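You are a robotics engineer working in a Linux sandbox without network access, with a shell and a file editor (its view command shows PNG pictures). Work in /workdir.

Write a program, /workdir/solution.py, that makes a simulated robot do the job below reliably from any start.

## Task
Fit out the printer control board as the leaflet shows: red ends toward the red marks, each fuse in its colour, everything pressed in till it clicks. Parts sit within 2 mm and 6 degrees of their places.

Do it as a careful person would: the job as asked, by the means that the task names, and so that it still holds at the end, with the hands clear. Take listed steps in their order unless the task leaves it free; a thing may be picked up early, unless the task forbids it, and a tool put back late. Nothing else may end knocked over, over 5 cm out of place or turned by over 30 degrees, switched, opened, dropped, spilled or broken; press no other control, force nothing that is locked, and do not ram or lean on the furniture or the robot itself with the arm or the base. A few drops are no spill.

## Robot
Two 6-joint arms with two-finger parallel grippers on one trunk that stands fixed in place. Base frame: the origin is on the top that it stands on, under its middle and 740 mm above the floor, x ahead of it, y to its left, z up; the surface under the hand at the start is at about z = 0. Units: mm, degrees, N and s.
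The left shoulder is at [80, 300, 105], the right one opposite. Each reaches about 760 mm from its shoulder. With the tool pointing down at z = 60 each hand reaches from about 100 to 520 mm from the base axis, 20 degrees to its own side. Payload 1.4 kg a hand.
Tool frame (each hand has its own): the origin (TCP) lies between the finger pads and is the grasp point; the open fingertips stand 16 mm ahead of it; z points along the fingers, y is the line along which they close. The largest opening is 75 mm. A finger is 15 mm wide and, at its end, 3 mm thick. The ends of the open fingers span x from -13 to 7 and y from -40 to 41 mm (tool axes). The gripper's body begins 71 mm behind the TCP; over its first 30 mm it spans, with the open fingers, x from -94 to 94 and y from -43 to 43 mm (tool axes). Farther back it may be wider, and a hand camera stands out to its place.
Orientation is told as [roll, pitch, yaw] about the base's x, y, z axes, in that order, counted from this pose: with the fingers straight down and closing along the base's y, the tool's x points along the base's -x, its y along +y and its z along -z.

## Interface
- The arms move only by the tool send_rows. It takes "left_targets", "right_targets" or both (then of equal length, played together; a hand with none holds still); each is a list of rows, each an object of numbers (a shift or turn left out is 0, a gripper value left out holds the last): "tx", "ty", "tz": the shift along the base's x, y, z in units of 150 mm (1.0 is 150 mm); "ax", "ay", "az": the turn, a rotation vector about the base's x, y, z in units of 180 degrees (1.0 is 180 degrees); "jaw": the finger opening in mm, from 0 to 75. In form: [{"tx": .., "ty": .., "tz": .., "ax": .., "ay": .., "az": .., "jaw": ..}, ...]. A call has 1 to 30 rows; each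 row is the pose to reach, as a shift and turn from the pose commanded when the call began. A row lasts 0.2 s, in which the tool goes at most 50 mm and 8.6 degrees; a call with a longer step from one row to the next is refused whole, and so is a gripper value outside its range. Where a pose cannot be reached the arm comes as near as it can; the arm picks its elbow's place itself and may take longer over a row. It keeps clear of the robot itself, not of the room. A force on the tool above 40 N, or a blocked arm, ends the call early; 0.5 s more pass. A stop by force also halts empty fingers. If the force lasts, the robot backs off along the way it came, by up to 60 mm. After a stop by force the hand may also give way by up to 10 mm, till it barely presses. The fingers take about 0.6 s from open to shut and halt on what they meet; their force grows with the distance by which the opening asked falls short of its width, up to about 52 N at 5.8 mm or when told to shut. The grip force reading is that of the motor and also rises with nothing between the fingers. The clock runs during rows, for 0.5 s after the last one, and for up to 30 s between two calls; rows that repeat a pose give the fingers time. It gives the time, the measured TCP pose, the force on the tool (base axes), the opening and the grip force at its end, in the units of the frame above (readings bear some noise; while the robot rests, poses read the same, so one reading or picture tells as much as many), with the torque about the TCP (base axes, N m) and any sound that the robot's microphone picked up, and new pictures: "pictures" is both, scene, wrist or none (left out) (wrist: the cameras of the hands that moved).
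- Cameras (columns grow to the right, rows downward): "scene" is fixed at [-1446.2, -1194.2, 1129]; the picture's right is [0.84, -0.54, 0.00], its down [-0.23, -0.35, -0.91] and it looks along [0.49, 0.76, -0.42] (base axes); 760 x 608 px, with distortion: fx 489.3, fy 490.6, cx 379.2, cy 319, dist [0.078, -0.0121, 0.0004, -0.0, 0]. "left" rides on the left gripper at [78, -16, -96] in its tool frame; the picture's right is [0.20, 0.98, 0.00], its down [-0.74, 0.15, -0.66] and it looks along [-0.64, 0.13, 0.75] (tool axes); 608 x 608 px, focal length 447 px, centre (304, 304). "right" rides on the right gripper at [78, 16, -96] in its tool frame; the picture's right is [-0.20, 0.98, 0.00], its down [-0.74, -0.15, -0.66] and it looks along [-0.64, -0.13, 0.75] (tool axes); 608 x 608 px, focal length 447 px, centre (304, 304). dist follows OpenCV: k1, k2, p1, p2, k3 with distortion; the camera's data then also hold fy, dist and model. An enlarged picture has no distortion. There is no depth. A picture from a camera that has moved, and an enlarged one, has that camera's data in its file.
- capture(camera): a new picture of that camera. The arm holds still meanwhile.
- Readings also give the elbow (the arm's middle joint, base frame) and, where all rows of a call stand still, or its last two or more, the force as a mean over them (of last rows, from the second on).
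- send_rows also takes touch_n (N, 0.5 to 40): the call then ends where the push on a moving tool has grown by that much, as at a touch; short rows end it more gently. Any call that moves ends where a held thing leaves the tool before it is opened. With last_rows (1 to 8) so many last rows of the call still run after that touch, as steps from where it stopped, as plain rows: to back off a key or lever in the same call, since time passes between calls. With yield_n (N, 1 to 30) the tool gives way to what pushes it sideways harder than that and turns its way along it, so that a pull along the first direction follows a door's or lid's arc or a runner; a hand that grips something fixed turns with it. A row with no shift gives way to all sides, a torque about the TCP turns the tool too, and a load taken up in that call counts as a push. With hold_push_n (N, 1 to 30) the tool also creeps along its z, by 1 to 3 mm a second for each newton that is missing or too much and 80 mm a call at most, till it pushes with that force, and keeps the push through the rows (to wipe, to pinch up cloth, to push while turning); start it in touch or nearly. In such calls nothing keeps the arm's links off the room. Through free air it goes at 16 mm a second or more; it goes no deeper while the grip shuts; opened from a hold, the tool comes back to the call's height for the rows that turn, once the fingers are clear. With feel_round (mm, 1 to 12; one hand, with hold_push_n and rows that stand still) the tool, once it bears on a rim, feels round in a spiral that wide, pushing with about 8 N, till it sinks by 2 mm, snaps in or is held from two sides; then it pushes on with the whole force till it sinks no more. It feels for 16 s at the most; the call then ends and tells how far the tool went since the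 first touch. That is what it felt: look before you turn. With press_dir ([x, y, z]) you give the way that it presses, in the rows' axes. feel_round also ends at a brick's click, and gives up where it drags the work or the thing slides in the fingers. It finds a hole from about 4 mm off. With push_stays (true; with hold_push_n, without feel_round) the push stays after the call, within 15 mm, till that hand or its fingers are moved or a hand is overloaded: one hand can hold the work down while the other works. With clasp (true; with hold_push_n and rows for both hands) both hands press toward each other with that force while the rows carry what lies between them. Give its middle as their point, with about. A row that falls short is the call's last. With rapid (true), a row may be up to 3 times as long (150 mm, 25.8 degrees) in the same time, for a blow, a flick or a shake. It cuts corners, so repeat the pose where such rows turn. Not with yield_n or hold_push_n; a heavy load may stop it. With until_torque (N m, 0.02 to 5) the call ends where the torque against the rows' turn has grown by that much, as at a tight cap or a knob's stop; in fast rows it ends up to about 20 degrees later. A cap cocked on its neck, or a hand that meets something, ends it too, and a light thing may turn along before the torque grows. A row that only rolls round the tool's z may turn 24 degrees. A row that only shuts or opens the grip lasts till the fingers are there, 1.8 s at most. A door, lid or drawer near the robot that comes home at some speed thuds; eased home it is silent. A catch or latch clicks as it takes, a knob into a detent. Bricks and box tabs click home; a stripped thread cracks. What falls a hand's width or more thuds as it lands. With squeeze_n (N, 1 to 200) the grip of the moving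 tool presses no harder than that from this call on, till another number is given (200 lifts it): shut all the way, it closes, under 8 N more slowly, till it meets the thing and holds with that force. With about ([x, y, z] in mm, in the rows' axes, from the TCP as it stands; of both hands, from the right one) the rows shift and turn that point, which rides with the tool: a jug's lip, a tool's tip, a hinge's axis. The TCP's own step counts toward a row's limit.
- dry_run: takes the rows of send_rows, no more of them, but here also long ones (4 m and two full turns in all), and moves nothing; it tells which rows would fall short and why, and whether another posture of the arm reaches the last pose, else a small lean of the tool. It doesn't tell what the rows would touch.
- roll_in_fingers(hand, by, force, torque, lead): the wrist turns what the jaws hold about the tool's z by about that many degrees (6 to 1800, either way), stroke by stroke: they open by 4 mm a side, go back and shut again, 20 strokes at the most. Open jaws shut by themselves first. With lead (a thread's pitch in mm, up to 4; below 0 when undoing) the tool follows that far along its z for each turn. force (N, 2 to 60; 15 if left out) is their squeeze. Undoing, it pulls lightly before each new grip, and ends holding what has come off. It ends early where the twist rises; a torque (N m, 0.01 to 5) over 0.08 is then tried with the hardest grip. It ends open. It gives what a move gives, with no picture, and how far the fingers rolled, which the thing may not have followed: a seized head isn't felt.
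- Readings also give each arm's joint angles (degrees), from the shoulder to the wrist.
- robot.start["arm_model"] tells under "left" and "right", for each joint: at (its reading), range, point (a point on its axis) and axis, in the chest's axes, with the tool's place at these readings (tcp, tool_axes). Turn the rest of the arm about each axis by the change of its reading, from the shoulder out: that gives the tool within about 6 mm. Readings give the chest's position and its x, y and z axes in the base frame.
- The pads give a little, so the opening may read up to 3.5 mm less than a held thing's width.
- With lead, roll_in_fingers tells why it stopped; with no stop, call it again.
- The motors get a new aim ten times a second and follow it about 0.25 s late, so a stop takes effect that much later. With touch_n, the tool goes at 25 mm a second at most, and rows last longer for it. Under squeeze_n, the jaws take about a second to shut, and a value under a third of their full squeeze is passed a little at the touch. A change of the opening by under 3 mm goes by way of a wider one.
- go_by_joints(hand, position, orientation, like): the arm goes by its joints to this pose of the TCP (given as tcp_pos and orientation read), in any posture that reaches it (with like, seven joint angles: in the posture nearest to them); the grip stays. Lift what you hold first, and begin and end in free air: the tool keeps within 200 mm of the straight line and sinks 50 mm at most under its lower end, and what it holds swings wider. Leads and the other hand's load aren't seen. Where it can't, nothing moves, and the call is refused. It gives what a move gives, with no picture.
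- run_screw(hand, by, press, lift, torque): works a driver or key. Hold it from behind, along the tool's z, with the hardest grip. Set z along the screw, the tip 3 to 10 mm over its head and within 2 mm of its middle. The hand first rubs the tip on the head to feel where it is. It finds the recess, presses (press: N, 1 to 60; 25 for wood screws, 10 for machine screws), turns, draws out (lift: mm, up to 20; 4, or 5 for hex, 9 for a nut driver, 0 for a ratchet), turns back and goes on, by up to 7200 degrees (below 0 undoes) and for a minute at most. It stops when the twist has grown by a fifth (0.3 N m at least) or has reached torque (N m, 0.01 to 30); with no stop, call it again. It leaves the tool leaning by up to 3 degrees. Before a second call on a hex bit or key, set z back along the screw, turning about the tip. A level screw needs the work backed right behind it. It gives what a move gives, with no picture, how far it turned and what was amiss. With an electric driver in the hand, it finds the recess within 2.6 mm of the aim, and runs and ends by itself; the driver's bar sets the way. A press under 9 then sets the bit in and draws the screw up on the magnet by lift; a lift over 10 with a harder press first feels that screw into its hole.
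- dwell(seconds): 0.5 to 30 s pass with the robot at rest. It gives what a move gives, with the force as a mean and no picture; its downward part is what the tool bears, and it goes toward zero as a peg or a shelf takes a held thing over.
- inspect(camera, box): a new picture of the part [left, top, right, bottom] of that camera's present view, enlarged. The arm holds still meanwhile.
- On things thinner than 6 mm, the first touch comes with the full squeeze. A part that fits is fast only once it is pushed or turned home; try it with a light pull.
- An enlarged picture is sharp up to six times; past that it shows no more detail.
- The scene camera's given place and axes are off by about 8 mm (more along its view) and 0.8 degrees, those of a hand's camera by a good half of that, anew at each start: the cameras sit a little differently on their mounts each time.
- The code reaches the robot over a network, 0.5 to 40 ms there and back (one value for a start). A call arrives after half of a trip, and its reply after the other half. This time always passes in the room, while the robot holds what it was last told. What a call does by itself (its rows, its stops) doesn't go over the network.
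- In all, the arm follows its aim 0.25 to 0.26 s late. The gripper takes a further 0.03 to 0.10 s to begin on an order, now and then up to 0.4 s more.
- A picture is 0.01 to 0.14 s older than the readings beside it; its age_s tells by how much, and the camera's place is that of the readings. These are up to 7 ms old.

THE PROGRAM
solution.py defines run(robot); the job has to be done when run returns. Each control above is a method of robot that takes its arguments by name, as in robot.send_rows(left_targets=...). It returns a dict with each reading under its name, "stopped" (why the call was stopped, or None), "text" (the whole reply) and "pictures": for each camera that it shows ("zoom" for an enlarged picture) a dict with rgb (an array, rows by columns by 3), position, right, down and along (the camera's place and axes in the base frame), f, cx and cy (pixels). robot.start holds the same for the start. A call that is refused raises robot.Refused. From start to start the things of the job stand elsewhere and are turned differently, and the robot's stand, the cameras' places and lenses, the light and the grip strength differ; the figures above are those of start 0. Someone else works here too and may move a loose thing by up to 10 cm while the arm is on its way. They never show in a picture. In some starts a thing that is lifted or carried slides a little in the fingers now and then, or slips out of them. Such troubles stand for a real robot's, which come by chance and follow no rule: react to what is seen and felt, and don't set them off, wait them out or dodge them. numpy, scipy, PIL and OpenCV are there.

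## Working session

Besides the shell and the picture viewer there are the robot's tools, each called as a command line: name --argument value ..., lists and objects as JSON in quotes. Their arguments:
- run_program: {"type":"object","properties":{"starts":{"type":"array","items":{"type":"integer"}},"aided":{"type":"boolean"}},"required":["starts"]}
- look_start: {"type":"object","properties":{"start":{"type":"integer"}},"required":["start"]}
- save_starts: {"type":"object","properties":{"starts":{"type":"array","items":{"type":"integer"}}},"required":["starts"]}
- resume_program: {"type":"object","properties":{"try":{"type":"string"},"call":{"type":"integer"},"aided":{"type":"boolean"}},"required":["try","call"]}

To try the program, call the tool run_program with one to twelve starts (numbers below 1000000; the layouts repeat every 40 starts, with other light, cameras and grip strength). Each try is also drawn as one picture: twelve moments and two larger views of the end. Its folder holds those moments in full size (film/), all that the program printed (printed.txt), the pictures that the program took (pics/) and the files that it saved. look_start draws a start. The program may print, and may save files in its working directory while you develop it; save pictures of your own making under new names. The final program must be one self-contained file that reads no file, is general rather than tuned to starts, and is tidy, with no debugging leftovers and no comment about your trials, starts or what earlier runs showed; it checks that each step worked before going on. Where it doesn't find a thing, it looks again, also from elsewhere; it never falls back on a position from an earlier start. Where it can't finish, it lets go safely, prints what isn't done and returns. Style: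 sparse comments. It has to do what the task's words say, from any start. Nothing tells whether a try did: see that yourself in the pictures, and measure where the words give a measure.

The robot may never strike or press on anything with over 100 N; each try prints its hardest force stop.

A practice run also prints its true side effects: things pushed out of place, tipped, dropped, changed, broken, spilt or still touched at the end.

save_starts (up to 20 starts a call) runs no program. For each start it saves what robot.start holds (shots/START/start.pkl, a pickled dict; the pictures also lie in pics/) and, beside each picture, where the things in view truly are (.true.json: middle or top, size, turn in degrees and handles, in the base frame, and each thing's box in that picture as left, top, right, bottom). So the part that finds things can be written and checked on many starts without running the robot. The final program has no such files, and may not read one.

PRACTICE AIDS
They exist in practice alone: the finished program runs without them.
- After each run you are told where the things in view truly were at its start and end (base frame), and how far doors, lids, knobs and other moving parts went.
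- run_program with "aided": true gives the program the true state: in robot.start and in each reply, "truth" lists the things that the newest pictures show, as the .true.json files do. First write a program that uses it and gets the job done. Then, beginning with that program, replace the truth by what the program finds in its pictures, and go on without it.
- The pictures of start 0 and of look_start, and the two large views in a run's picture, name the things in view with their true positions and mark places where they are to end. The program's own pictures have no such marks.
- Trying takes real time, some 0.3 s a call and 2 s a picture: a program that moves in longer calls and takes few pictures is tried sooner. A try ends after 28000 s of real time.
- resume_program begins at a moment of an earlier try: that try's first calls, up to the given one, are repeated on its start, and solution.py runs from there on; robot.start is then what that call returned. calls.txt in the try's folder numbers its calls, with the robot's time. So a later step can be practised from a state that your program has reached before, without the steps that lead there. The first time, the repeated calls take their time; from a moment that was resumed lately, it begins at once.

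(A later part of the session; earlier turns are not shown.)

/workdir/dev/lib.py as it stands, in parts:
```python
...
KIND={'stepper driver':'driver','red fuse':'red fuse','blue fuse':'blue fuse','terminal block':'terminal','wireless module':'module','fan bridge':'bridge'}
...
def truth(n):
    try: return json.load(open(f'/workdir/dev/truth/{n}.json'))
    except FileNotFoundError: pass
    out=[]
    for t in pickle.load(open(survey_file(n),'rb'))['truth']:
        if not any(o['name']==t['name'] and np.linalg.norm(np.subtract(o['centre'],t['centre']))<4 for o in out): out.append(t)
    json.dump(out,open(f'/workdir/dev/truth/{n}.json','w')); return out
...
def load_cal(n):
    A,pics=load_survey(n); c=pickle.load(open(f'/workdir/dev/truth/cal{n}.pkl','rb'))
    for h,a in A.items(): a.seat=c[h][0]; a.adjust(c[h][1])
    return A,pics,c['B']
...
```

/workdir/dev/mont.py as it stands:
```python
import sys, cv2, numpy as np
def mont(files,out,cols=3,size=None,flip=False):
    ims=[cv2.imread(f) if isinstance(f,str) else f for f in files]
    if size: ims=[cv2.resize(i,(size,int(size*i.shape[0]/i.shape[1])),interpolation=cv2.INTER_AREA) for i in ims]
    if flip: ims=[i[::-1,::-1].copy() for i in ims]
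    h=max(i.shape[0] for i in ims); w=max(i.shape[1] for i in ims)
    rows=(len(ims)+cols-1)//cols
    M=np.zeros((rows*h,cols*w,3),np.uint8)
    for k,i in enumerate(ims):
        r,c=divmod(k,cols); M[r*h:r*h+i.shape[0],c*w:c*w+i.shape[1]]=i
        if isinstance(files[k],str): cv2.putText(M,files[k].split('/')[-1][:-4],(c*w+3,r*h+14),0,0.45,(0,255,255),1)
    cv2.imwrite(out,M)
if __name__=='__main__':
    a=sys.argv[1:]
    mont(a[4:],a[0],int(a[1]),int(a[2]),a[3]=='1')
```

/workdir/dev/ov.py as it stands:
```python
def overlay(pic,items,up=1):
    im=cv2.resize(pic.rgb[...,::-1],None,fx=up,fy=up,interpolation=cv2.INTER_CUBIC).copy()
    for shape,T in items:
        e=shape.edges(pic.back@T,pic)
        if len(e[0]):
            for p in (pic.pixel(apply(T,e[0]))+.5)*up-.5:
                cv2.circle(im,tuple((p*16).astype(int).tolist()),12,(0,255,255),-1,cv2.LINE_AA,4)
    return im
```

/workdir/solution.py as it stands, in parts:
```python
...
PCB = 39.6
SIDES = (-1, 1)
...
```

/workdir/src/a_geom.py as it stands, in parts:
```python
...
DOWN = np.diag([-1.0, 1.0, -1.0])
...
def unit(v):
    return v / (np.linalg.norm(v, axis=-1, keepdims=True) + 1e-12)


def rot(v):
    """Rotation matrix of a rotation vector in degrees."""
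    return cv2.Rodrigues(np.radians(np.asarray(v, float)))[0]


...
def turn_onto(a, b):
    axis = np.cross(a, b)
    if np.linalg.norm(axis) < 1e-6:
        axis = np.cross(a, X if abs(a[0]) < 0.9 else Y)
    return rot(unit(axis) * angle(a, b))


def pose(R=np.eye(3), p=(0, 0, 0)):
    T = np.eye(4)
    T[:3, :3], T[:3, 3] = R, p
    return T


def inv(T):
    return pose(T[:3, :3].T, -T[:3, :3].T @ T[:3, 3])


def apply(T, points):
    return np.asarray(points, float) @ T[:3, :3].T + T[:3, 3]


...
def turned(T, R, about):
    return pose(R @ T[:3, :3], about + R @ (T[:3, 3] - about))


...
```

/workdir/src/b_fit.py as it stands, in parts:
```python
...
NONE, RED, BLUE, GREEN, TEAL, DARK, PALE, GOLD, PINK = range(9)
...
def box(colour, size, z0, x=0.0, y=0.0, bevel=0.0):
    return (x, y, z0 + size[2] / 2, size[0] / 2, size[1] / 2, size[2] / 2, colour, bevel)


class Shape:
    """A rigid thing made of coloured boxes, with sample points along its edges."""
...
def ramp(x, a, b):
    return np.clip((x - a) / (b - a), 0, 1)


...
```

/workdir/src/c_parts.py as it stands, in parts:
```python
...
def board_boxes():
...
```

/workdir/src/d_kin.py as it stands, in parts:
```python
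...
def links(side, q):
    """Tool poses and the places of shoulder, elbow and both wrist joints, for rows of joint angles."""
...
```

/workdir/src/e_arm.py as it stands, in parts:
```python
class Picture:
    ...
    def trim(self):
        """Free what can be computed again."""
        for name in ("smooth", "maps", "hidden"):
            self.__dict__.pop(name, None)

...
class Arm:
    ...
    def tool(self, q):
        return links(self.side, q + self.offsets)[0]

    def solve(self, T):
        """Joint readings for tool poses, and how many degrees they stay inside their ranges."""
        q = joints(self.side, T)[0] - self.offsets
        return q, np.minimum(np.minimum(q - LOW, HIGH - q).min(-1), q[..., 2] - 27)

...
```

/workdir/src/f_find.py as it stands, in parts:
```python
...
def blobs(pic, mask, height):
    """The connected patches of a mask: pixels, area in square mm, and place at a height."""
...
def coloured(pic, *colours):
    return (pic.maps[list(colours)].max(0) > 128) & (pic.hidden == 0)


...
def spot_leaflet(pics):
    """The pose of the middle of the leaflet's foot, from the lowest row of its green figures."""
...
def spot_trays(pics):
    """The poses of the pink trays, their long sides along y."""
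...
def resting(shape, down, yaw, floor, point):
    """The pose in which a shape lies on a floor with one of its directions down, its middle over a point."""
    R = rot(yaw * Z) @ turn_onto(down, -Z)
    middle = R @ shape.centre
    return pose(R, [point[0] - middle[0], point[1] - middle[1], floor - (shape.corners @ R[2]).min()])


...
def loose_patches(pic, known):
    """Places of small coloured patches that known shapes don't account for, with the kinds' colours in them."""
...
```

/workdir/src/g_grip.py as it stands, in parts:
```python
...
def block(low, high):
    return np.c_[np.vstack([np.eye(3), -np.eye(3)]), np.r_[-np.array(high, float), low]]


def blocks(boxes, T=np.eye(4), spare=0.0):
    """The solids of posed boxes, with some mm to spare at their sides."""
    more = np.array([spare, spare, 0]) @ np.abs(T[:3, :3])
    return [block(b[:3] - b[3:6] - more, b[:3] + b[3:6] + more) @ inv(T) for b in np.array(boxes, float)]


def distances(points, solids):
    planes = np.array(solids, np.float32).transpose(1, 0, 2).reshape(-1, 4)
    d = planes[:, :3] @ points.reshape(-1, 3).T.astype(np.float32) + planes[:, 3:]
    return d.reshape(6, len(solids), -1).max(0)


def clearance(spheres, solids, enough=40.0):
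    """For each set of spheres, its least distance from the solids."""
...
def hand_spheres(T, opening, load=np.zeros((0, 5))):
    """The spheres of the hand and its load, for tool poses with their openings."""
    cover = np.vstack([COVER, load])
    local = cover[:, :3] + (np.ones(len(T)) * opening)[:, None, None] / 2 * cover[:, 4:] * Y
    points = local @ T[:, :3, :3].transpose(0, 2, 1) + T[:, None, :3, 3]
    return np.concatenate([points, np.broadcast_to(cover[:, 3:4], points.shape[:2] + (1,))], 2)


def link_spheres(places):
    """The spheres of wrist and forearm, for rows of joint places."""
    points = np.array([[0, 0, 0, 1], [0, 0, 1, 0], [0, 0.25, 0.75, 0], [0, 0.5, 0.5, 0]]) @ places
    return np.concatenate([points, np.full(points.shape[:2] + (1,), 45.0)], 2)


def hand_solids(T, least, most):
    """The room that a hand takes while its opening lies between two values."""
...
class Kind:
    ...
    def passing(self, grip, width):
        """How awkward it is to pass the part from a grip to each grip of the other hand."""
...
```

View /tmp/m.png

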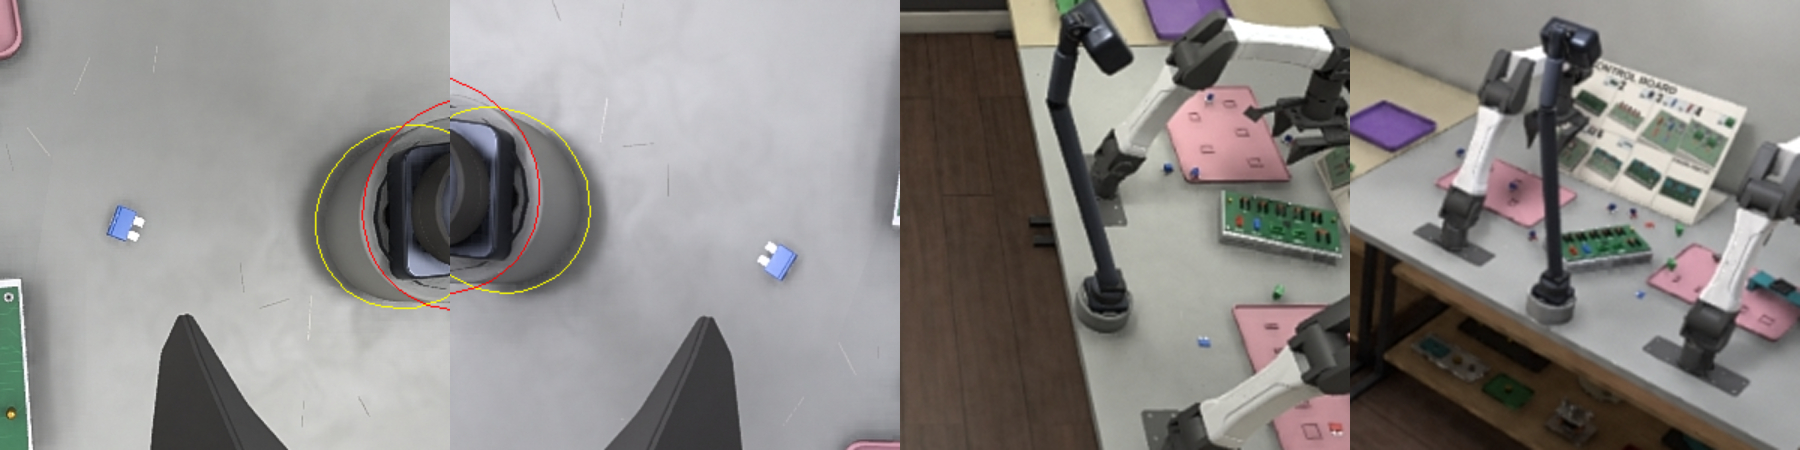

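```bash
cd /workdir && cat > src/h_world.py <<'E'


# ---------------------------------------------------------------- what stands on the bench

TRAY_FLOOR = 6.0


class Thing:
    """A loose part. Its kind and pose are None till it has been seen from close by."""

    def __init__(self, point, colours):
        self.point, self.colours, self.kind, self.sight, self.tries = point, set(colours), None, None, 0

    def seen(self, kind, sight):
        self.kind, self.sight, self.point = kind, sight, apply(sight.T, kind.shape.centre)

    def solids(self):
        if self.kind:
            return blocks(self.kind.boxes if self.kind.large else self.kind.bounds, self.sight.T, 2.5)
        x, y, _ = self.point
        reach, height = (100, 55) if TEAL in self.colours else (15, 30)
        return [block((x - reach, y - reach, 0), (x + reach, y + reach, height))]


class World:
    def __init__(self):
        self.board, self.leaflet, self.trays, self.things = None, None, [], []
        self.seated, self.shape = [], BOARD

    def free_seats(self, kind):
        taken = [T[:3, 3] for other, T in self.seated if other is kind]
        return [seat for seat in kind.seats if all(np.linalg.norm(seat[:3, 3] - p) > 1 for p in taken)]

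    def set_seated(self, seated):
        """Note which parts sit on the board; they become part of its shape."""
        self.seated = seated
        self.shape = Shape(board_boxes() + [(*apply(T, b[:3]), *b[3:]) for kind, T in seated for b in kind.boxes], 1.5)

    def floor(self, point):
        inside = any((np.abs(apply(inv(T), point)[:2]) < [110, 145]).all() for T in self.trays)
        if (np.abs(apply(inv(self.board), point)[:2]) < [105, 55]).all():
            return PCB + 4
        return TRAY_FLOOR * inside

    def stand(self):
        """The leaflet on its stand."""
        wedge = block((-5, -218, 0), (300, 218, 275))
        wedge[5] = [-np.sin(LEAN), 0, np.cos(LEAN), -6]
        return wedge @ inv(self.leaflet)

    def solids(self, without=None):
        """Everything in the way. Beyond the things of the job the bench is taken to be cluttered."""
        places = [T[:3, 3] + s * 145 * Y for T in self.trays for s in SIDES] + [t.point for t in self.things]
        ys = [p[1] for p in places] + [-300, 300]
        solids = [block((-999, -1500, -99), (1500, 1500, 0)), self.stand(),
                  block((self.leaflet[0, 3] + 190, -1500, 0), (1500, 1500, 999)),
                  block((-999, max(ys) + 75, 0), (999, 1500, 60)), block((-999, -1500, 0), (999, min(ys) - 75, 80)),
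                  block((-55, -50, 0), (52, 50, 50)), block((-120, -36, 0), (36, 36, 700))]
        for s in SIDES:
            solids += blocks([box(NONE, (90, 90, 150), 0, 60, 300 * s), box(NONE, (76, 204, 4), 0, 60, 300 * s)])
        for T in self.trays:
            rims = [box(PINK, (4, 290, 13), 0, s * 108) for s in SIDES] + [box(PINK, (220, 4, 13), 0, y=s * 143) for s in SIDES]
            nests = [box(PINK, (24, w, 11), 0, -50, 100 - 50 * k) for k, w in enumerate((8, 8, 14, 14, 26))]
            if T[1, 3] > max(other[1, 3] for other in self.trays) - 1 and T[1, 3] > 0:
                nests = [box(PINK, (24, 24, 11), 0, 45 - 90 * (k % 2), 90 - 45 * k) for k in range(5)]
            solids += blocks([box(PINK, (220, 290, TRAY_FLOOR), 0)], T) + blocks(rims + nests, T, 1.5)
        solids += blocks([box(NONE, (215, 115, PCB - 1), 0)], self.board, 2.5)
        solids += blocks([b for b in board_boxes() if b[5] > 0.5], self.board)
        for kind, T in self.seated:
            solids += blocks(kind.boxes if kind.large else kind.bounds, self.board @ T)
        return solids + [solid for thing in self.things if thing is not without for solid in thing.solids()]

    def note(self, pics):
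        """Add the coloured patches in pictures that are no known thing."""
        groups = []
        for pic in pics:
            bridges = [(t.kind.shape, t.sight.T) for t in self.things if t.kind and t.kind.large]
            patches = list(loose_patches(pic, [(self.shape, self.board)] + bridges))
            patches += [(point, {TEAL}) for _, area, point in blobs(pic, coloured(pic, TEAL), 30)
                        if area > 700 and self.floor(point) < PCB]
            for point, colours in patches:
                ray = point + np.linspace(0, 0.6, 12)[:, None] * (pic.T[:3, 3] - point)
                if point[0] < 40 or distances(ray, [self.stand()]).min() < 2:
                    continue
                near = [g for g in groups if (TEAL in g[0][1]) == (TEAL in colours)
                        and np.linalg.norm(g[0][0] - point) < (200 if TEAL in colours else 24)]
                if near:
                    near[0].append((point, colours))
                else:
                    groups.append([(point, colours)])
            pic.trim()
        for group in groups:
            thing = Thing(np.mean([p for p, _ in group], 0), set.union(*(c for _, c in group)))
            reach = 100 if TEAL in thing.colours else 20
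            if not any((TEAL in t.colours) == (TEAL in thing.colours) and np.linalg.norm((t.point - thing.point)[:2]) < reach
                       for t in self.things):
                self.things.append(thing)
E
cat > src/i_plan.py <<'E'


# ---------------------------------------------------------------- planning

PARK = np.array([-35.0, -25, 100, 80, 90, 0])
LEANS = np.array([rot(lean * rot(way * Z) @ X) @ rot(yaw * Z) @ DOWN for lean in (0, 14, 28, 42)
                  for way in range(0, 360, 45 if lean else 360) for yaw in range(0, 360, 15)])


def poses(R, p):
    T = np.zeros(R.shape[:-2] + (4, 4))
    T[..., :3, :3], T[..., :3, 3], T[..., 3, 3] = R, p, 1
    return T


def raised(T, height):
    return poses(T[..., :3, :3], T[..., :3, 3] + height * Z)


def eased(arm, T):
    """The pose, leant toward or away from the arm's base as little as it takes to be in reach."""
    axis = np.cross(unit(T[:3, 3] - arm.base), Z)
    options = np.array([turned(T, rot(axis * lean), T[:3, 3]) for lean in sorted(range(-30, 50, 2), key=abs)])
    return options[np.minimum(arm.solve(options)[1], 2).argmax()]


def body(arm):
    """The solids of an arm as it stands."""
    T, places = links(arm.side, arm.angles + arm.offsets)
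    solids = hand_solids(T, arm.opening, arm.opening)
    for a, b in zip(places, places[1:]):
        solids.append(block((-45, -45, -45), (45, 45, np.linalg.norm(b - a) + 45)) @ inv(pose(turn_onto(Z, b - a), a)))
    return solids


def room(arm, q, solids, opening):
    """The clearance of an arm and what it holds, for rows of joint readings."""
    T, places = links(arm.side, q + arm.offsets)
    load = np.zeros((0, 5))
    if arm.held:
        shape = arm.held.kind.shape
        grid = itertools.product(*(np.linspace(a, b, int((b - a) / 25) + 2) for a, b in zip(shape.low, shape.high)))
        load = np.array([[*apply(arm.held.T, p), 0, 0] for p in grid])
    return clearance(np.hstack([hand_spheres(T, opening, load), link_spheres(places)]), solids)


def find_way(arm, goal, solids, opening):
    """The stops on a clear way by the joints to a goal."""
    def above(q, height):
        higher, margin = arm.solve(eased(arm, raised(arm.tool(q), height)))
        return higher if margin > 0 and abs(higher[5] - q[5]) < 90 else q

    def tucked(q):
        return np.r_[np.clip(q[0], -60, 25), PARK[1:5], q[5]]

    start = arm.angles
    first, last = room(arm, np.array([start, goal]), solids, opening)
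    best = None
    for stops in ([], [above(goal, 50)], [above(start, 50)], [above(start, 50), above(goal, 50)],
                  [above(start, 110), above(goal, 110)], [above(start, 50), tucked(goal), above(goal, 50)],
                  [above(start, 50), tucked(start), above(goal, 50)], [tucked(start), tucked(goal)],
                  [above(start, 80), tucked(start), tucked(goal), above(goal, 80)]):
        knots = [start] + stops + [goal]
        q = np.vstack([np.linspace(a, b, int(np.abs(b - a).max() / 3) + 2) for a, b in zip(knots, knots[1:])])
        gone = np.r_[0, np.linalg.norm(np.diff(arm.tool(q)[:, :3, 3], axis=0), axis=1).cumsum()]
        wanted = np.minimum(20, np.minimum(first + 0.15 * gone, last + 0.15 * (gone[-1] - gone)))
        spare = (room(arm, q, solids, opening) - wanted).min()
        if best is None or spare > best[0]:
            best = spare, knots[1:]
        if spare > -1.5:
            break
    return best[1]


def viewpoints(arm, point, distance, solids, spare=20):
    """Joint readings from which the camera has a clear view of a point, and the ways in which it then looks."""
    T = poses(LEANS, point - LEANS @ apply(arm.mount, distance * unit(np.array([0, -0.28, 1]))))
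    q, margin = arm.solve(T)
    eyes = (T @ arm.mount)[:, :3, 3]
    ok = (margin > 5) & (q[:, 1] > -50) & (eyes[:, 2] - point[2] > 0.7 * distance)
    q, eyes = q[ok], eyes[ok]
    line = point + np.linspace(30 / distance, 1, 12)[:, None] * (eyes - point)[:, None]
    ok = (room(arm, q, solids, 75) > spare) & (clearance(np.dstack([line, np.full(line.shape[:2], 6)]), solids) > 0)
    return q[ok], unit(point - eyes[ok])


def strain(arm, T, opening, stroke, solids, slack=0.0):
    """The cost of tool poses that are entered by a stroke from above; infinite if out of reach or blocked."""
    cost = np.full(len(T), np.inf)
    k = np.flatnonzero((T[:, 2, 2] < -0.6) & (np.abs(T[:, 2, 1]) < 0.65))
    q, margin = arm.solve(T[k])
    margin = np.minimum(margin, arm.solve(raised(T[k], stroke))[1])
    ok = margin > 1.5
    k, q, margin = k[ok], q[ok], margin[ok]
    hand = hand_spheres(raised(T, np.reshape(slack, (-1, 1)))[k], opening[k])
    free = clearance(np.hstack([hand, link_spheres(links(arm.side, q)[1])]), solids, 5)
    cost[k] = np.where(free > 0, ramp(margin, 10, 1.5) + ramp(free, 2.5, 0) + 3 * T[k, 2, 1] ** 2, np.inf)
    return cost


def picking(arms, kind, T, solids):
    """The cost of taking a part up, by arm and grip."""
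    return np.array([strain(arm, T @ kind.grips, kind.widths + 8, 14, solids, 2.5 * kind.shallow) + kind.costs
                     for arm in arms])


def free_spots(world, solids):
    """Clear places on the mat or in a tray, those between the arms first."""
    points = np.array([[x, y, world.floor(np.array([x, y, 0.0]))] for x in range(140, 460, 20) for y in range(-340, 341, 20)])
    points = points[points[:, 2] < PCB]
    ring = np.array([[r * np.cos(a), r * np.sin(a), 4] for r in (8, 20) for a in np.radians(range(0, 360, 30))])
    flat = distances(points[:, None] + ring, solids).min(0).reshape(len(points), -1).min(1) > 2
    points = points[flat]
    merit = np.minimum(distances(points + 45 * Z, solids).min(0), 45) - 0.05 * np.hypot(points[:, 0] - 280, points[:, 1])
    spots = []
    for point in points[np.argsort(-merit)]:
        if len(spots) < 12 and all(np.linalg.norm(point - other) > 75 for other in spots):
            spots.append(point)
    return spots


class Routes:
    """For each arm and grip of a part, the cost of getting it seated and the next step on that way.

    The steps are to seat it, to pass it to the other hand, or to put it down for a new grip. A part
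    that is in the hand adds its true grip, last in the row."""

    def __init__(self, world, arms, kind, solids, held=None):
        self.world, self.arms, self.kind, self.solids, self.held = world, arms, kind, solids, held
        self.grips, self.widths, self.costs, self.shallow = kind.grips, kind.widths, kind.costs, kind.shallow
        if held:
            self.grips, self.widths = np.vstack([kind.grips, [inv(held.T)]]), np.r_[kind.widths, kind.widths[held.grip]]
            self.costs, self.shallow = np.r_[kind.costs, kind.costs[held.grip]], np.r_[kind.shallow, kind.shallow[held.grip]]
        self.value = np.full((2, len(self.grips)), np.inf)
        self.steps = np.empty(self.value.shape, object)
        for seat in (seat @ turn for seat in world.free_seats(kind) for turn in kind.turns):
            cost = [strain(arm, world.board @ seat @ self.grips, self.widths + 5, kind.depth + 5, solids) for arm in arms]
            self.offer(cost + self.costs, lambda a, g: ("seat", seat))

    def offer(self, cost, step):
        for a, g in zip(*np.nonzero(cost < self.value)):
            self.value[a, g], self.steps[a, g] = cost[a, g], step(a, g)

    @cached_property
    def stations(self):
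        """Poses in which the part could be put down, and the cost of each arm and grip there."""
        kind, places, costs = self.kind, [], []
        for spot in free_spots(self.world, self.solids):
            T = np.array([resting(kind.shape, down, yaw, spot[2], spot) for down in kind.rests for yaw in range(0, 360, 30)])
            if kind.large:
                line = np.c_[np.linspace(-90, 90, 10), np.zeros(10), np.full(10, 32)]
                T = T[clearance(np.array([np.c_[apply(P, line), np.full(10, 30)] for P in T]), self.solids) > 0]
            tools, n = (T[:, None] @ self.grips).reshape(-1, 4, 4), len(T)
            cost = [strain(arm, tools, np.tile(self.widths + 8, n), 14, self.solids, 2.5 * np.tile(self.shallow, n))
                    for arm in self.arms]
            places += list(T)
            costs.append(np.reshape(cost, (2, n, len(self.grips))))
        places = np.reshape(places, (-1, 4, 4))
        return places, np.concatenate(costs, 1) + (places[:, 2, 2] < 0.9)[:, None]

    def by_table(self):
        places, costs = self.stations
        if len(places):
            again = (costs + (self.costs + self.value)[:, None])[..., :len(self.kind.grips)].min((0, 2))
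            total = costs + again[:, None] + 4
            self.offer(total.min(1), lambda a, g: ("put", places[total[a, :, g].argmin()]))

    def by_hand(self):
        passes = self.kind.passes
        if self.held:
            passes = np.vstack([passes, self.kind.passing(self.grips[-1], self.widths[-1])])
        total = passes + self.value[::-1, None, :passes.shape[1]] + 6
        self.offer(total.min(2), lambda a, g: ("pass", total[a, g].argmin()))

    def best(self, start):
        """The index of the cheapest whole way, given the costs of starting by arm and grip; or None."""
        for widen, enough in ((self.by_table, 4.5), (self.by_hand, 6.5), (self.by_table, 10), (self.by_hand, 12)):
            if (start + self.value).min() < enough:
                break
            widen()
        total = start + self.value
        return np.unravel_index(total.argmin(), total.shape) if np.isfinite(total.min()) else None


def meeting(world, giver, given, taker, taken, solids):
    """A pose of a part in the air at which two arms can both hold it by their grips; or None."""
    rng = np.random.default_rng(0)
    F = poses(Rotation.random(40000, rng).as_matrix(), rng.uniform([200, -200, 80], [420, 200, 240], (40000, 3)))
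    F = F[((F @ given)[:, 2, 2] < 0.3) & ((F @ taken)[:, 2, 2] < 0.3)]
    hands, back = ((giver, given), (taker, taken)), pose(p=-50 * Z)
    margin = np.min([arm.solve(F @ grip @ step)[1] for arm, grip in hands for step in (np.eye(4), back)], 0)
    over = (np.abs(apply(inv(world.board), F[:, :3, 3])[:, :2]) < [125, 75]).all(1)
    merit = np.minimum(margin, 25) - 0.1 * F[:, 2, 3] - 8 * over
    for k in [k for k in np.argsort(-merit) if margin[k] > 4][:400]:
        q = [arm.solve(np.array([F[k] @ grip, F[k] @ grip @ back]))[0] for arm, grip in hands]
        a, b = (link_spheres(links(arm.side, angles[:1])[1])[0, :, :3] for (arm, _), angles in zip(hands, q))
        if (np.linalg.norm(a[:, None] - b, axis=2).min() > 130
                and min(room(arm, angles, solids, 35).min() for (arm, _), angles in zip(hands, q)) > 25):
            return F[k]
    return None
E
cd dev; cat > t_note.py <<'E'
from lib import *
for n in map(int,sys.argv[1:]):
    A,pics,B=load_cal(n); w=World(); w.board=B; w.leaflet=spot_leaflet(pics); t0=time.time(); w.trays=spot_trays(pics); w.note(pics)
    P=[t for t in truth(n) if t['name'] in KIND]; used=set(); out=[]
    for t in P:
        c=[x for x in w.things if (TEAL in x.colours)==(t['name']=='fan bridge')]
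        k=min(c,key=lambda x:np.linalg.norm((x.point-t['centre'])[:2])); d=np.linalg.norm((k.point-t['centre'])[:2]); used.add(id(k))
        need={'stepper driver':BLUE,'red fuse':RED,'blue fuse':BLUE,'terminal block':GREEN,'wireless module':RED,'fan bridge':TEAL}[t['name']]
        if d>(50 if need==TEAL else 28) or need not in k.colours: out.append('MISS %s %d %s'%(t['name'],d,k.colours))
    for x in w.things:
        if id(x) not in used:
            t=min(truth(n),key=lambda t:np.linalg.norm((x.point-t['centre'])[:2])); out.append('%s:%s/%d'%(''.join(map(str,x.colours)),t['name'].split()[-1][:6],np.linalg.norm((x.point-t['centre'])[:2])))
    print(n,' '.join(out))
E
export OMP_NUM_THREADS=1; (python t_note.py $(seq 0 19) > /tmp/a.txt 2>&1 & python t_note.py $(seq 20 39) > /tmp/b.txt 2>&1; wait); cat /tmp/a.txt /tmp/b.txt
```

```text
0 3:cloth/96 1:house/13
1 3:board/112 3:board/74 1:board/106 13:board/78 23:board/48 1:board/94 1:board/63 1:board/38 1:board/34 1:board/54 1:board/84 3:board/94 1:board/67 3:board/86 3:driver/432 3:driver/294 1:tray/65 3:board/63
2 3:fuse/62 1:driver/74 2:board/49 1:board/87 2:driver/36 12:driver/33 3:cloth/107 3:cloth/97
3 13:board/78 1:packet/144
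4 1:fuse/19 12:driver/26
5 3:pulley/6
6 3:block/18 1:board/58 1:board/25 1:board/20 1:house/23
7 12:driver/18 13:block/101 12:board/86 2:board/61 13:board/81 13:board/56 1:board/72 13:board/43 13:board/53 13:board/92 3:block/53
8 1:house/39 2:packet/15 3:pulley/14
9 3:cloth/96 1:packet/140 3:packet/95
10 3:block/88 1:board/65 1:board/59 3:pulley/28
11 1:board/59 2:board/70 1:board/102 3:board/126 3:block/32 1:board/71 1:module/40 12:driver/22 12:driver/33 2:driver/30 3:driver/107 13:board/66 1:packet/91
12 1:packet/88
13 1:house/19
14 3:cloth/97 1:house/13
15 3:driver/336 1:board/54
16 3:driver/510 3:pulley/17
17 13:board/72 3:cloth/99 1:block/376
18 MISS red fuse 31 {1} MISS wireless module 31 {1} MISS terminal block 32 {3} 1:module/32 1:packet/157 1:packet/89
19 3:pulley/15
20 1:block/58 1:tray/49 3:pulley/16
21 1:house/13
22 1:board/39 1:module/23 1:house/24
23 3:cloth/96
24 1:fuse/28
25 3:cloth/104 1:house/7
26 1:house/21 2:packet/23
27 3:driver/363 2:packet/24 3:pulley/21
28 3:driver/550 2:driver/24 2:packet/24
29 1:house/15
30 3:driver/401
31 3:block/83 1:board/73 1:board/31 1:board/38 1:fuse/20 1:board/66 1:module/29 2:packet/21 3:pulley/21
32 3:board/48 1:board/74 2:fuse/17 1:house/23 2:packet/21
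33 1:packet/92
34 3:cloth/92
35 3:cloth/99
36 1:board/97 1:board/77 2:board/48 12:driver/32 1:house/29
37 3:cloth/94 3:pulley/17
38 2:packet/27 1:house/12
39 1:module/16 1:module/46 3:block/34 1:board/53 1:board/41 1:fuse/51 2:fuse/33 1:fuse/26 1:fuse/71 4:tray/101
```

```bash
cd /workdir && wc -l src/*.py && cat src/a_geom.py src/b_fit.py
```

```text
   79 src/a_geom.py
  235 src/b_fit.py
   53 src/c_parts.py
   96 src/d_kin.py
  167 src/e_arm.py
  171 src/f_find.py
  159 src/g_grip.py
   97 src/h_world.py
  200 src/i_plan.py
 1257 total
import itertools
import re
from collections import namedtuple
from functools import cached_property, lru_cache

import cv2
import numpy as np
from scipy.optimize import least_squares
from scipy.spatial.transform import Rotation

X, Y, Z = np.eye(3)
DOWN = np.diag([-1.0, 1.0, -1.0])


# ---------------------------------------------------------------- geometry

def unit(v):
    return v / (np.linalg.norm(v, axis=-1, keepdims=True) + 1e-12)


def rot(v):
    """Rotation matrix of a rotation vector in degrees."""
    return cv2.Rodrigues(np.radians(np.asarray(v, float)))[0]


def rotvec(R):
    return Rotation.from_matrix(R).as_rotvec(degrees=True)


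def angle(a, b):
    return float(np.degrees(np.arccos(np.clip(unit(a) @ unit(b), -1, 1))))


def turn_onto(a, b):
    axis = np.cross(a, b)
    if np.linalg.norm(axis) < 1e-6:
        axis = np.cross(a, X if abs(a[0]) < 0.9 else Y)
    return rot(unit(axis) * angle(a, b))


def pose(R=np.eye(3), p=(0, 0, 0)):
    T = np.eye(4)
    T[:3, :3], T[:3, 3] = R, p
    return T


def inv(T):
    return pose(T[:3, :3].T, -T[:3, :3].T @ T[:3, 3])


def apply(T, points):
    return np.asarray(points, float) @ T[:3, :3].T + T[:3, 3]


def shifted(T, d):
    return pose(T[:3, :3], T[:3, 3] + d)


def turned(T, R, about):
    return pose(R @ T[:3, :3], about + R @ (T[:3, 3] - about))


def gap(A, B):
    """Distance (mm) and angle (degrees) between two poses."""
    return (float(np.linalg.norm(A[:3, 3] - B[:3, 3])),
            float(np.linalg.norm(rotvec(A[:3, :3] @ B[:3, :3].T))))


def blend(A, B, s):
    return pose(rot(s * rotvec(B[:3, :3] @ A[:3, :3].T)) @ A[:3, :3], A[:3, 3] + s * (B[:3, 3] - A[:3, 3]))


def frame(x, y, z):
    u, _, vt = np.linalg.svd(np.array([x, y, z], float).T)
    return u @ vt


def heading(T):
    return float(np.degrees(np.arctan2(T[1, 0], T[0, 0])))


# ---------------------------------------------------------------- fitting box models to pictures

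NONE, RED, BLUE, GREEN, TEAL, DARK, PALE, GOLD, PINK = range(9)
SIGNS = np.array(list(itertools.product((-1.0, 1.0), repeat=3)))


def box(colour, size, z0, x=0.0, y=0.0, bevel=0.0):
    return (x, y, z0 + size[2] / 2, size[0] / 2, size[1] / 2, size[2] / 2, colour, bevel)


class Shape:
    """A rigid thing made of coloured boxes, with sample points along its edges."""

    def __init__(self, boxes, step):
        self.boxes = b = np.array(boxes, float)
        self.mid, self.half, self.colour = b[:, :3], b[:, 3:6], b[:, 6].astype(int)
        self.corners = self.mid[:, None] + self.half[:, None] * SIGNS
        self.low, self.high = self.corners.min((0, 1)), self.corners.max((0, 1))
        self.centre = (self.low + self.high) / 2
        self.radius = float(np.linalg.norm(self.corners - self.centre, axis=2).max())
        rows = []
        for k, (mid, half) in enumerate(zip(self.mid, self.half)):
            for a in range(3):
                n = max(int(2 * half[a] / step - 0.3), 0)
                e, e1, e2 = np.roll(np.eye(3), -a, 0)
                for s1, s2, i in itertools.product((-1, 1), (-1, 1), range(n)):
                    p = mid + half * (s1 * e1 + s2 * e2 + e * (2 * (i + 1) / (n + 1) - 1))
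                    rows.append([*p, *e, *(s1 * e1), *(s2 * e2), k, b[k, 7]])
        rows = np.array(rows)
        self.point, self.along, self.n1, self.n2 = (rows[:, i:i + 3] for i in (0, 3, 6, 9))
        self.owner, self.bevel = rows[:, 12].astype(int), rows[:, 13]

    def cast(self, eye, points):
        """First box, face and distance on the rays from eye through points."""
        d = unit(points - eye).astype(np.float32).T
        d[d == 0] = 1e-9
        mid = (self.mid - eye).astype(np.float32).T[:, None] / d[..., None]
        half = self.half.astype(np.float32).T[:, None] / np.abs(d)[..., None]
        near = mid - half
        t = near.max(0)
        t[(t > (mid + half).min(0)) | (t < 0)] = np.inf
        first, n = t.argmin(1), np.arange(len(points))
        return np.where(np.isfinite(t[n, first]), first, -1), near[:, n, first].argmax(0), t[n, first]

    def edges(self, T, pic):
        """The edge samples in view when T poses the shape in the camera: place, axes and both colours."""
        eye = inv(T)[:3, 3]
        v = eye - self.point
        f1, f2 = (v * self.n1).sum(1) > 0, (v * self.n2).sum(1) > 0
        i = np.flatnonzero((f1 | f2) & pic.sees(pic.project(apply(T, self.point))))
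        v, outline, diagonal = v[i], (f1 ^ f2)[i], self.n1[i] + self.n2[i]
        out = unit(np.cross(self.along[i], v))
        out *= np.sign((out * diagonal).sum(1) + 1e-9)[:, None]
        dist = np.linalg.norm(v, axis=1)
        b_in, f_in, t_in = self.cast(eye, self.point[i] - 0.12 * out)
        b_out, f_out, t_out = self.cast(eye, self.point[i] + 0.12 * out)
        c_in, c_out = self.colour[b_in], np.where(b_out < 0, NONE, self.colour[b_out])
        ok = (b_in == self.owner[i]) & (np.abs(t_in - dist) < 1.0) & (t_out > dist - 1.0)
        ok &= ~((c_in == c_out) & (f_in == f_out) & (t_out < dist + 1.0)) & (c_in != NONE)
        points = self.point[i] + self.bevel[i, None] * (np.where(outline[:, None], out, diagonal * 0.707) - diagonal)
        return [a[ok] for a in (points, self.along[i], out, c_in, c_out)]

    def draw(self, T, project, size):
        """Picture of the shape's colours when T poses it in the camera."""
        image = np.zeros((size, size), np.uint8)
        uv = np.round(project(apply(T, self.corners)) * 16).clip(-1e6, 1e6).astype(np.int32)
        d = inv(T)[:3, 3] - self.mid
        between = self.mid[:, None] - self.mid[None]
        apart = np.abs(between) > self.half[:, None] + self.half[None] - 0.15
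        ahead = np.sign(between) * np.sign(d)[None] * (np.abs(d) > self.half)[None] > 0
        covers = (apart & ahead).any(2) & ~(apart & ~ahead & ahead.transpose(1, 0, 2)).any(2)
        covers &= ~covers.T
        below = covers.sum(1) - ranks(np.linalg.norm(d, axis=1))
        for _ in self.mid:
            k = int(below.argmin())
            below -= covers[:, k]
            below[k] = np.inf
            cv2.fillConvexPoly(image, cv2.convexHull(uv[k]), int(self.colour[k]) or PINK + 1, 8, 4)
        return image


def ranks(values):
    return np.argsort(np.argsort(values)) / len(values)


def ramp(x, a, b):
    return np.clip((x - a) / (b - a), 0, 1)


def colour_maps(rgb):
    """How well each pixel fits each colour, from 0 to 255."""
    h, s, v = cv2.split(cv2.cvtColor(rgb / 255, cv2.COLOR_RGB2HSV))
    lit = ramp(v * s, 0.04, 0.10)

    def hue(mid, width, pale, rich):
        off = np.abs(h - mid)
        return ramp(np.minimum(off, 360 - off), width + 8, width) * ramp(s, pale, rich) * lit

    maps = {NONE: 0 * h, RED: hue(2, 7, 0.35, 0.50), BLUE: hue(223, 14, 0.25, 0.42), GREEN: hue(136, 24, 0.16, 0.30),
            TEAL: hue(188, 14, 0.18, 0.32), GOLD: hue(36, 14, 0.45, 0.60)}
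    maps[PINK] = hue(343, 12, 0.10, 0.17) * (1 - maps[RED])
    plain = 1 - np.max(list(maps.values()), 0)
    maps[DARK], maps[PALE] = ramp(v, 0.42, 0.28) * plain, ramp(v, 0.25, 0.40) * plain
    return np.array([(255 * maps[c]).astype(np.uint8) for c in sorted(maps)])


def sample(image, uv):
    uv = uv.astype(np.float32)
    return cv2.remap(image, uv[..., 0], uv[..., 1], cv2.INTER_LINEAR, borderMode=cv2.BORDER_REPLICATE)


def match_edges(edges, T, pic, reach, fine):
    """Search across each edge for its place in the picture: by colour, or finely by contrast too."""
    if not fine:
        edges = [a[edges[3] != edges[4]] for a in edges]
    points, along, out, c_in, c_out = edges
    if len(points) < 8:
        return None
    uv = pic.project(apply(T, points))
    along = unit(pic.project(apply(T, points + 0.1 * along)) - uv)
    normal = along[:, ::-1] * [1, -1]
    normal *= np.sign(((pic.project(apply(T, points + 0.1 * out)) - uv) * normal).sum(1))[:, None]
    n, w = 8, 3
    pitch = max(reach / n, 0.4 if fine else 0.6)
    line = uv[:, None] + (np.arange(-n - w, n + w + 1) * pitch)[:, None] * normal[:, None]
    line = line.clip(0, pic.size - 1)
    stack = pic.maps.reshape(-1, pic.size)
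    p_in, p_out = (sample(stack, line + c[:, None, None] * [0, pic.size]) / 255 for c in (c_in, c_out))
    p_out = np.where((c_out == NONE)[:, None], 1 - p_in, p_out)

    def sides(a):
        c = np.cumsum(np.concatenate([a[:, :1] * 0, a], 1), 1)
        return (c[:, w:-w - 1] - c[:, :-2 * w - 1]) / w, (c[:, 2 * w + 1:] - c[:, w + 1:-w]) / w

    before, after = sides(p_in - p_out)
    curve = score = (before - after) / 2
    if fine:
        rgb = sum(sample(pic.smooth, line + k * along[:, None]) for k in (-1.5, 0, 1.5)) / 3
        k, end = max(1, int(round(0.8 / pitch))), line.shape[1] - w
        curve = np.linalg.norm(rgb[:, w + k:end + k] - rgb[:, w - k:end - k], axis=2)
        likely = np.where((c_in == c_out)[:, None], 0.5 * np.minimum(*sides(p_in)), ramp(score, -0.05, 0.25))
        metal = (c_in == PALE) & (c_out == NONE)
        likely[metal] = np.maximum(likely[metal], 0.5)
        peak = np.zeros(curve.shape, bool)
        peak[:, 1:-1] = (curve[:, 1:-1] >= curve[:, :-2]) & (curve[:, 1:-1] > curve[:, 2:])
        score = peak * likely * curve / (curve + 25) * (curve > 6)
    rows = np.arange(len(points))
    best = (score * (1 - 0.5 * (np.arange(-n, n + 1) / n) ** 2))[:, 1:-1].argmax(1) + 1
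    a, b, c = (curve[rows, best + k] for k in (-1, 0, 1))
    offset = (best - n + np.clip(0.5 * (c - a) / np.maximum(2 * b - a - c, 1e-6), -0.5, 0.5)) * pitch
    weight = score[rows, best]
    return points, normal, uv + offset[:, None] * normal, weight * (weight > (0.08 if fine else 0.2)), c_in != c_out


def offset(T, other, centre):
    """Shift of the centre and turn that lead from T to other, in T's axes."""
    d = inv(T) @ other
    return np.r_[apply(d, centre) - centre, rotvec(d[:3, :3])]


def fit(shape, T, pics, reaches, prior, spread):
    """Refine a shape's pose in pictures; prior and spread are the pose expected and its covariance.

    Edges are sought within each of the reaches (mm), the last two times finely. Gives the pose,
    its covariance, and the share of the edges that were found."""
    found, known = 0.0, np.linalg.inv(spread)
    info = known
    for step, reach in enumerate(reaches):
        left = len(reaches) - step
        if step == 0 or left in (2, 4):
            edges = [shape.edges(pic.back @ T, pic) for pic in pics]
        matches = []
        for pic, seen in zip(pics, edges):
            local = pic.back @ T
            pixels = max(reach * pic.f / max(apply(local, shape.centre)[2], 60.0), 2.5)
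            match = match_edges(seen, local, pic, pixels, left <= 2)
            if match:
                matches.append((pic, pic.back, pixels, *match))
        if not matches:
            return T, spread, 0.0
        for cut in (0.8, 0.5, 0.35, 0.3):
            info, pull, hits, total = known.copy(), known @ offset(T, prior, shape.centre), 0, 5
            for pic, back, pixels, points, normal, target, weight, strong in matches:
                local = back @ T
                p = apply(local, points)
                r = ((target - pic.project(p)) * normal).sum(1)
                g = np.c_[normal, -(normal * p[:, :2]).sum(1) / p[:, 2]] * (pic.f / p[:, 2:]) @ local[:3, :3]
                J = np.c_[g, np.radians(np.cross(points - shape.centre, g))]
                w = weight / (1 + (r / (cut * pixels)) ** 2) ** 2 / (0.5 + (0.3 * pixels) ** 2) * 0.25
                info += J.T @ (J * w[:, None])
                pull += J.T @ (w * r)
                hits += ((weight > 0) & (np.abs(r) < 0.45 * pixels) & strong).sum()
                total += strong.sum()
            found, x = hits / total, np.linalg.solve(info, pull)
            T = T @ shifted(turned(np.eye(4), rot(x[3:]), shape.centre), x[:3])
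    return T, np.linalg.inv(info), found


class Patch:
    """A shrunken part of a picture round a point, in which poses of a shape are scored by their colours."""
    GAIN = {RED: 2.0, BLUE: 1.5, GREEN: 1.0, TEAL: 1.0, DARK: 0.7, PALE: 0.15, GOLD: 0.5}

    def __init__(self, pic, shape, point, slack):
        self.pic, self.shape, self.back, self.T = pic, shape, pic.back, pic.T
        p = apply(self.back, point)
        self.middle = pic.project(p)
        self.side = 56 if shape.radius < 50 else 130
        reach = shape.radius * (1.1 if shape.radius < 50 else 1.35)
        self.scale = self.side / (2 * reach * pic.f / max(p[2], 60))
        self.pitch = 2 * reach / self.side
        self.slack = int(np.ceil(slack / self.pitch))
        size = self.side + 2 * self.slack
        M = np.c_[np.eye(2) * self.scale, (size - 1) / 2 - self.middle * self.scale]

        def shrink(a):
            blur = 2 * int(0.5 / self.scale) + 1
            return cv2.warpAffine(cv2.blur(a, (blur, blur)), M, (size, size)).astype(np.float32) / 255

        self.seen = shrink(255 * (pic.hidden == 0).astype(np.uint8))
        self.gain = {c: (shrink(pic.maps[c]) * (self.GAIN[c] + 0.8) - 0.8) * self.seen
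                     for c in set(shape.colour) & set(self.GAIN)}

    def slide(self, T):
        """Best shift of the posed shape across the view: score, its share of the most possible, pose."""
        pic, side = self.pic, self.side
        image = self.shape.draw(self.back @ T, lambda p: (pic.project(p) - self.middle) * self.scale + (side - 1) / 2,
                                side)
        masks = {c: (image == c).astype(np.float32) for c in self.gain}
        total = sum(cv2.matchTemplate(self.gain[c], masks[c], cv2.TM_CCORR) for c in masks)
        v, u = np.unravel_index(total.argmax(), total.shape)
        most = sum(self.GAIN[c] * (self.seen[v:v + side, u:u + side] * masks[c]).sum() for c in masks)
        R = turn_onto(pic.ray(self.middle), pic.ray(self.middle + (np.array([u, v]) - self.slack) / self.scale))
        return total[v, u] * self.pitch ** 2, total[v, u] / (most + 1.0), self.T @ pose(R) @ self.back @ T
```

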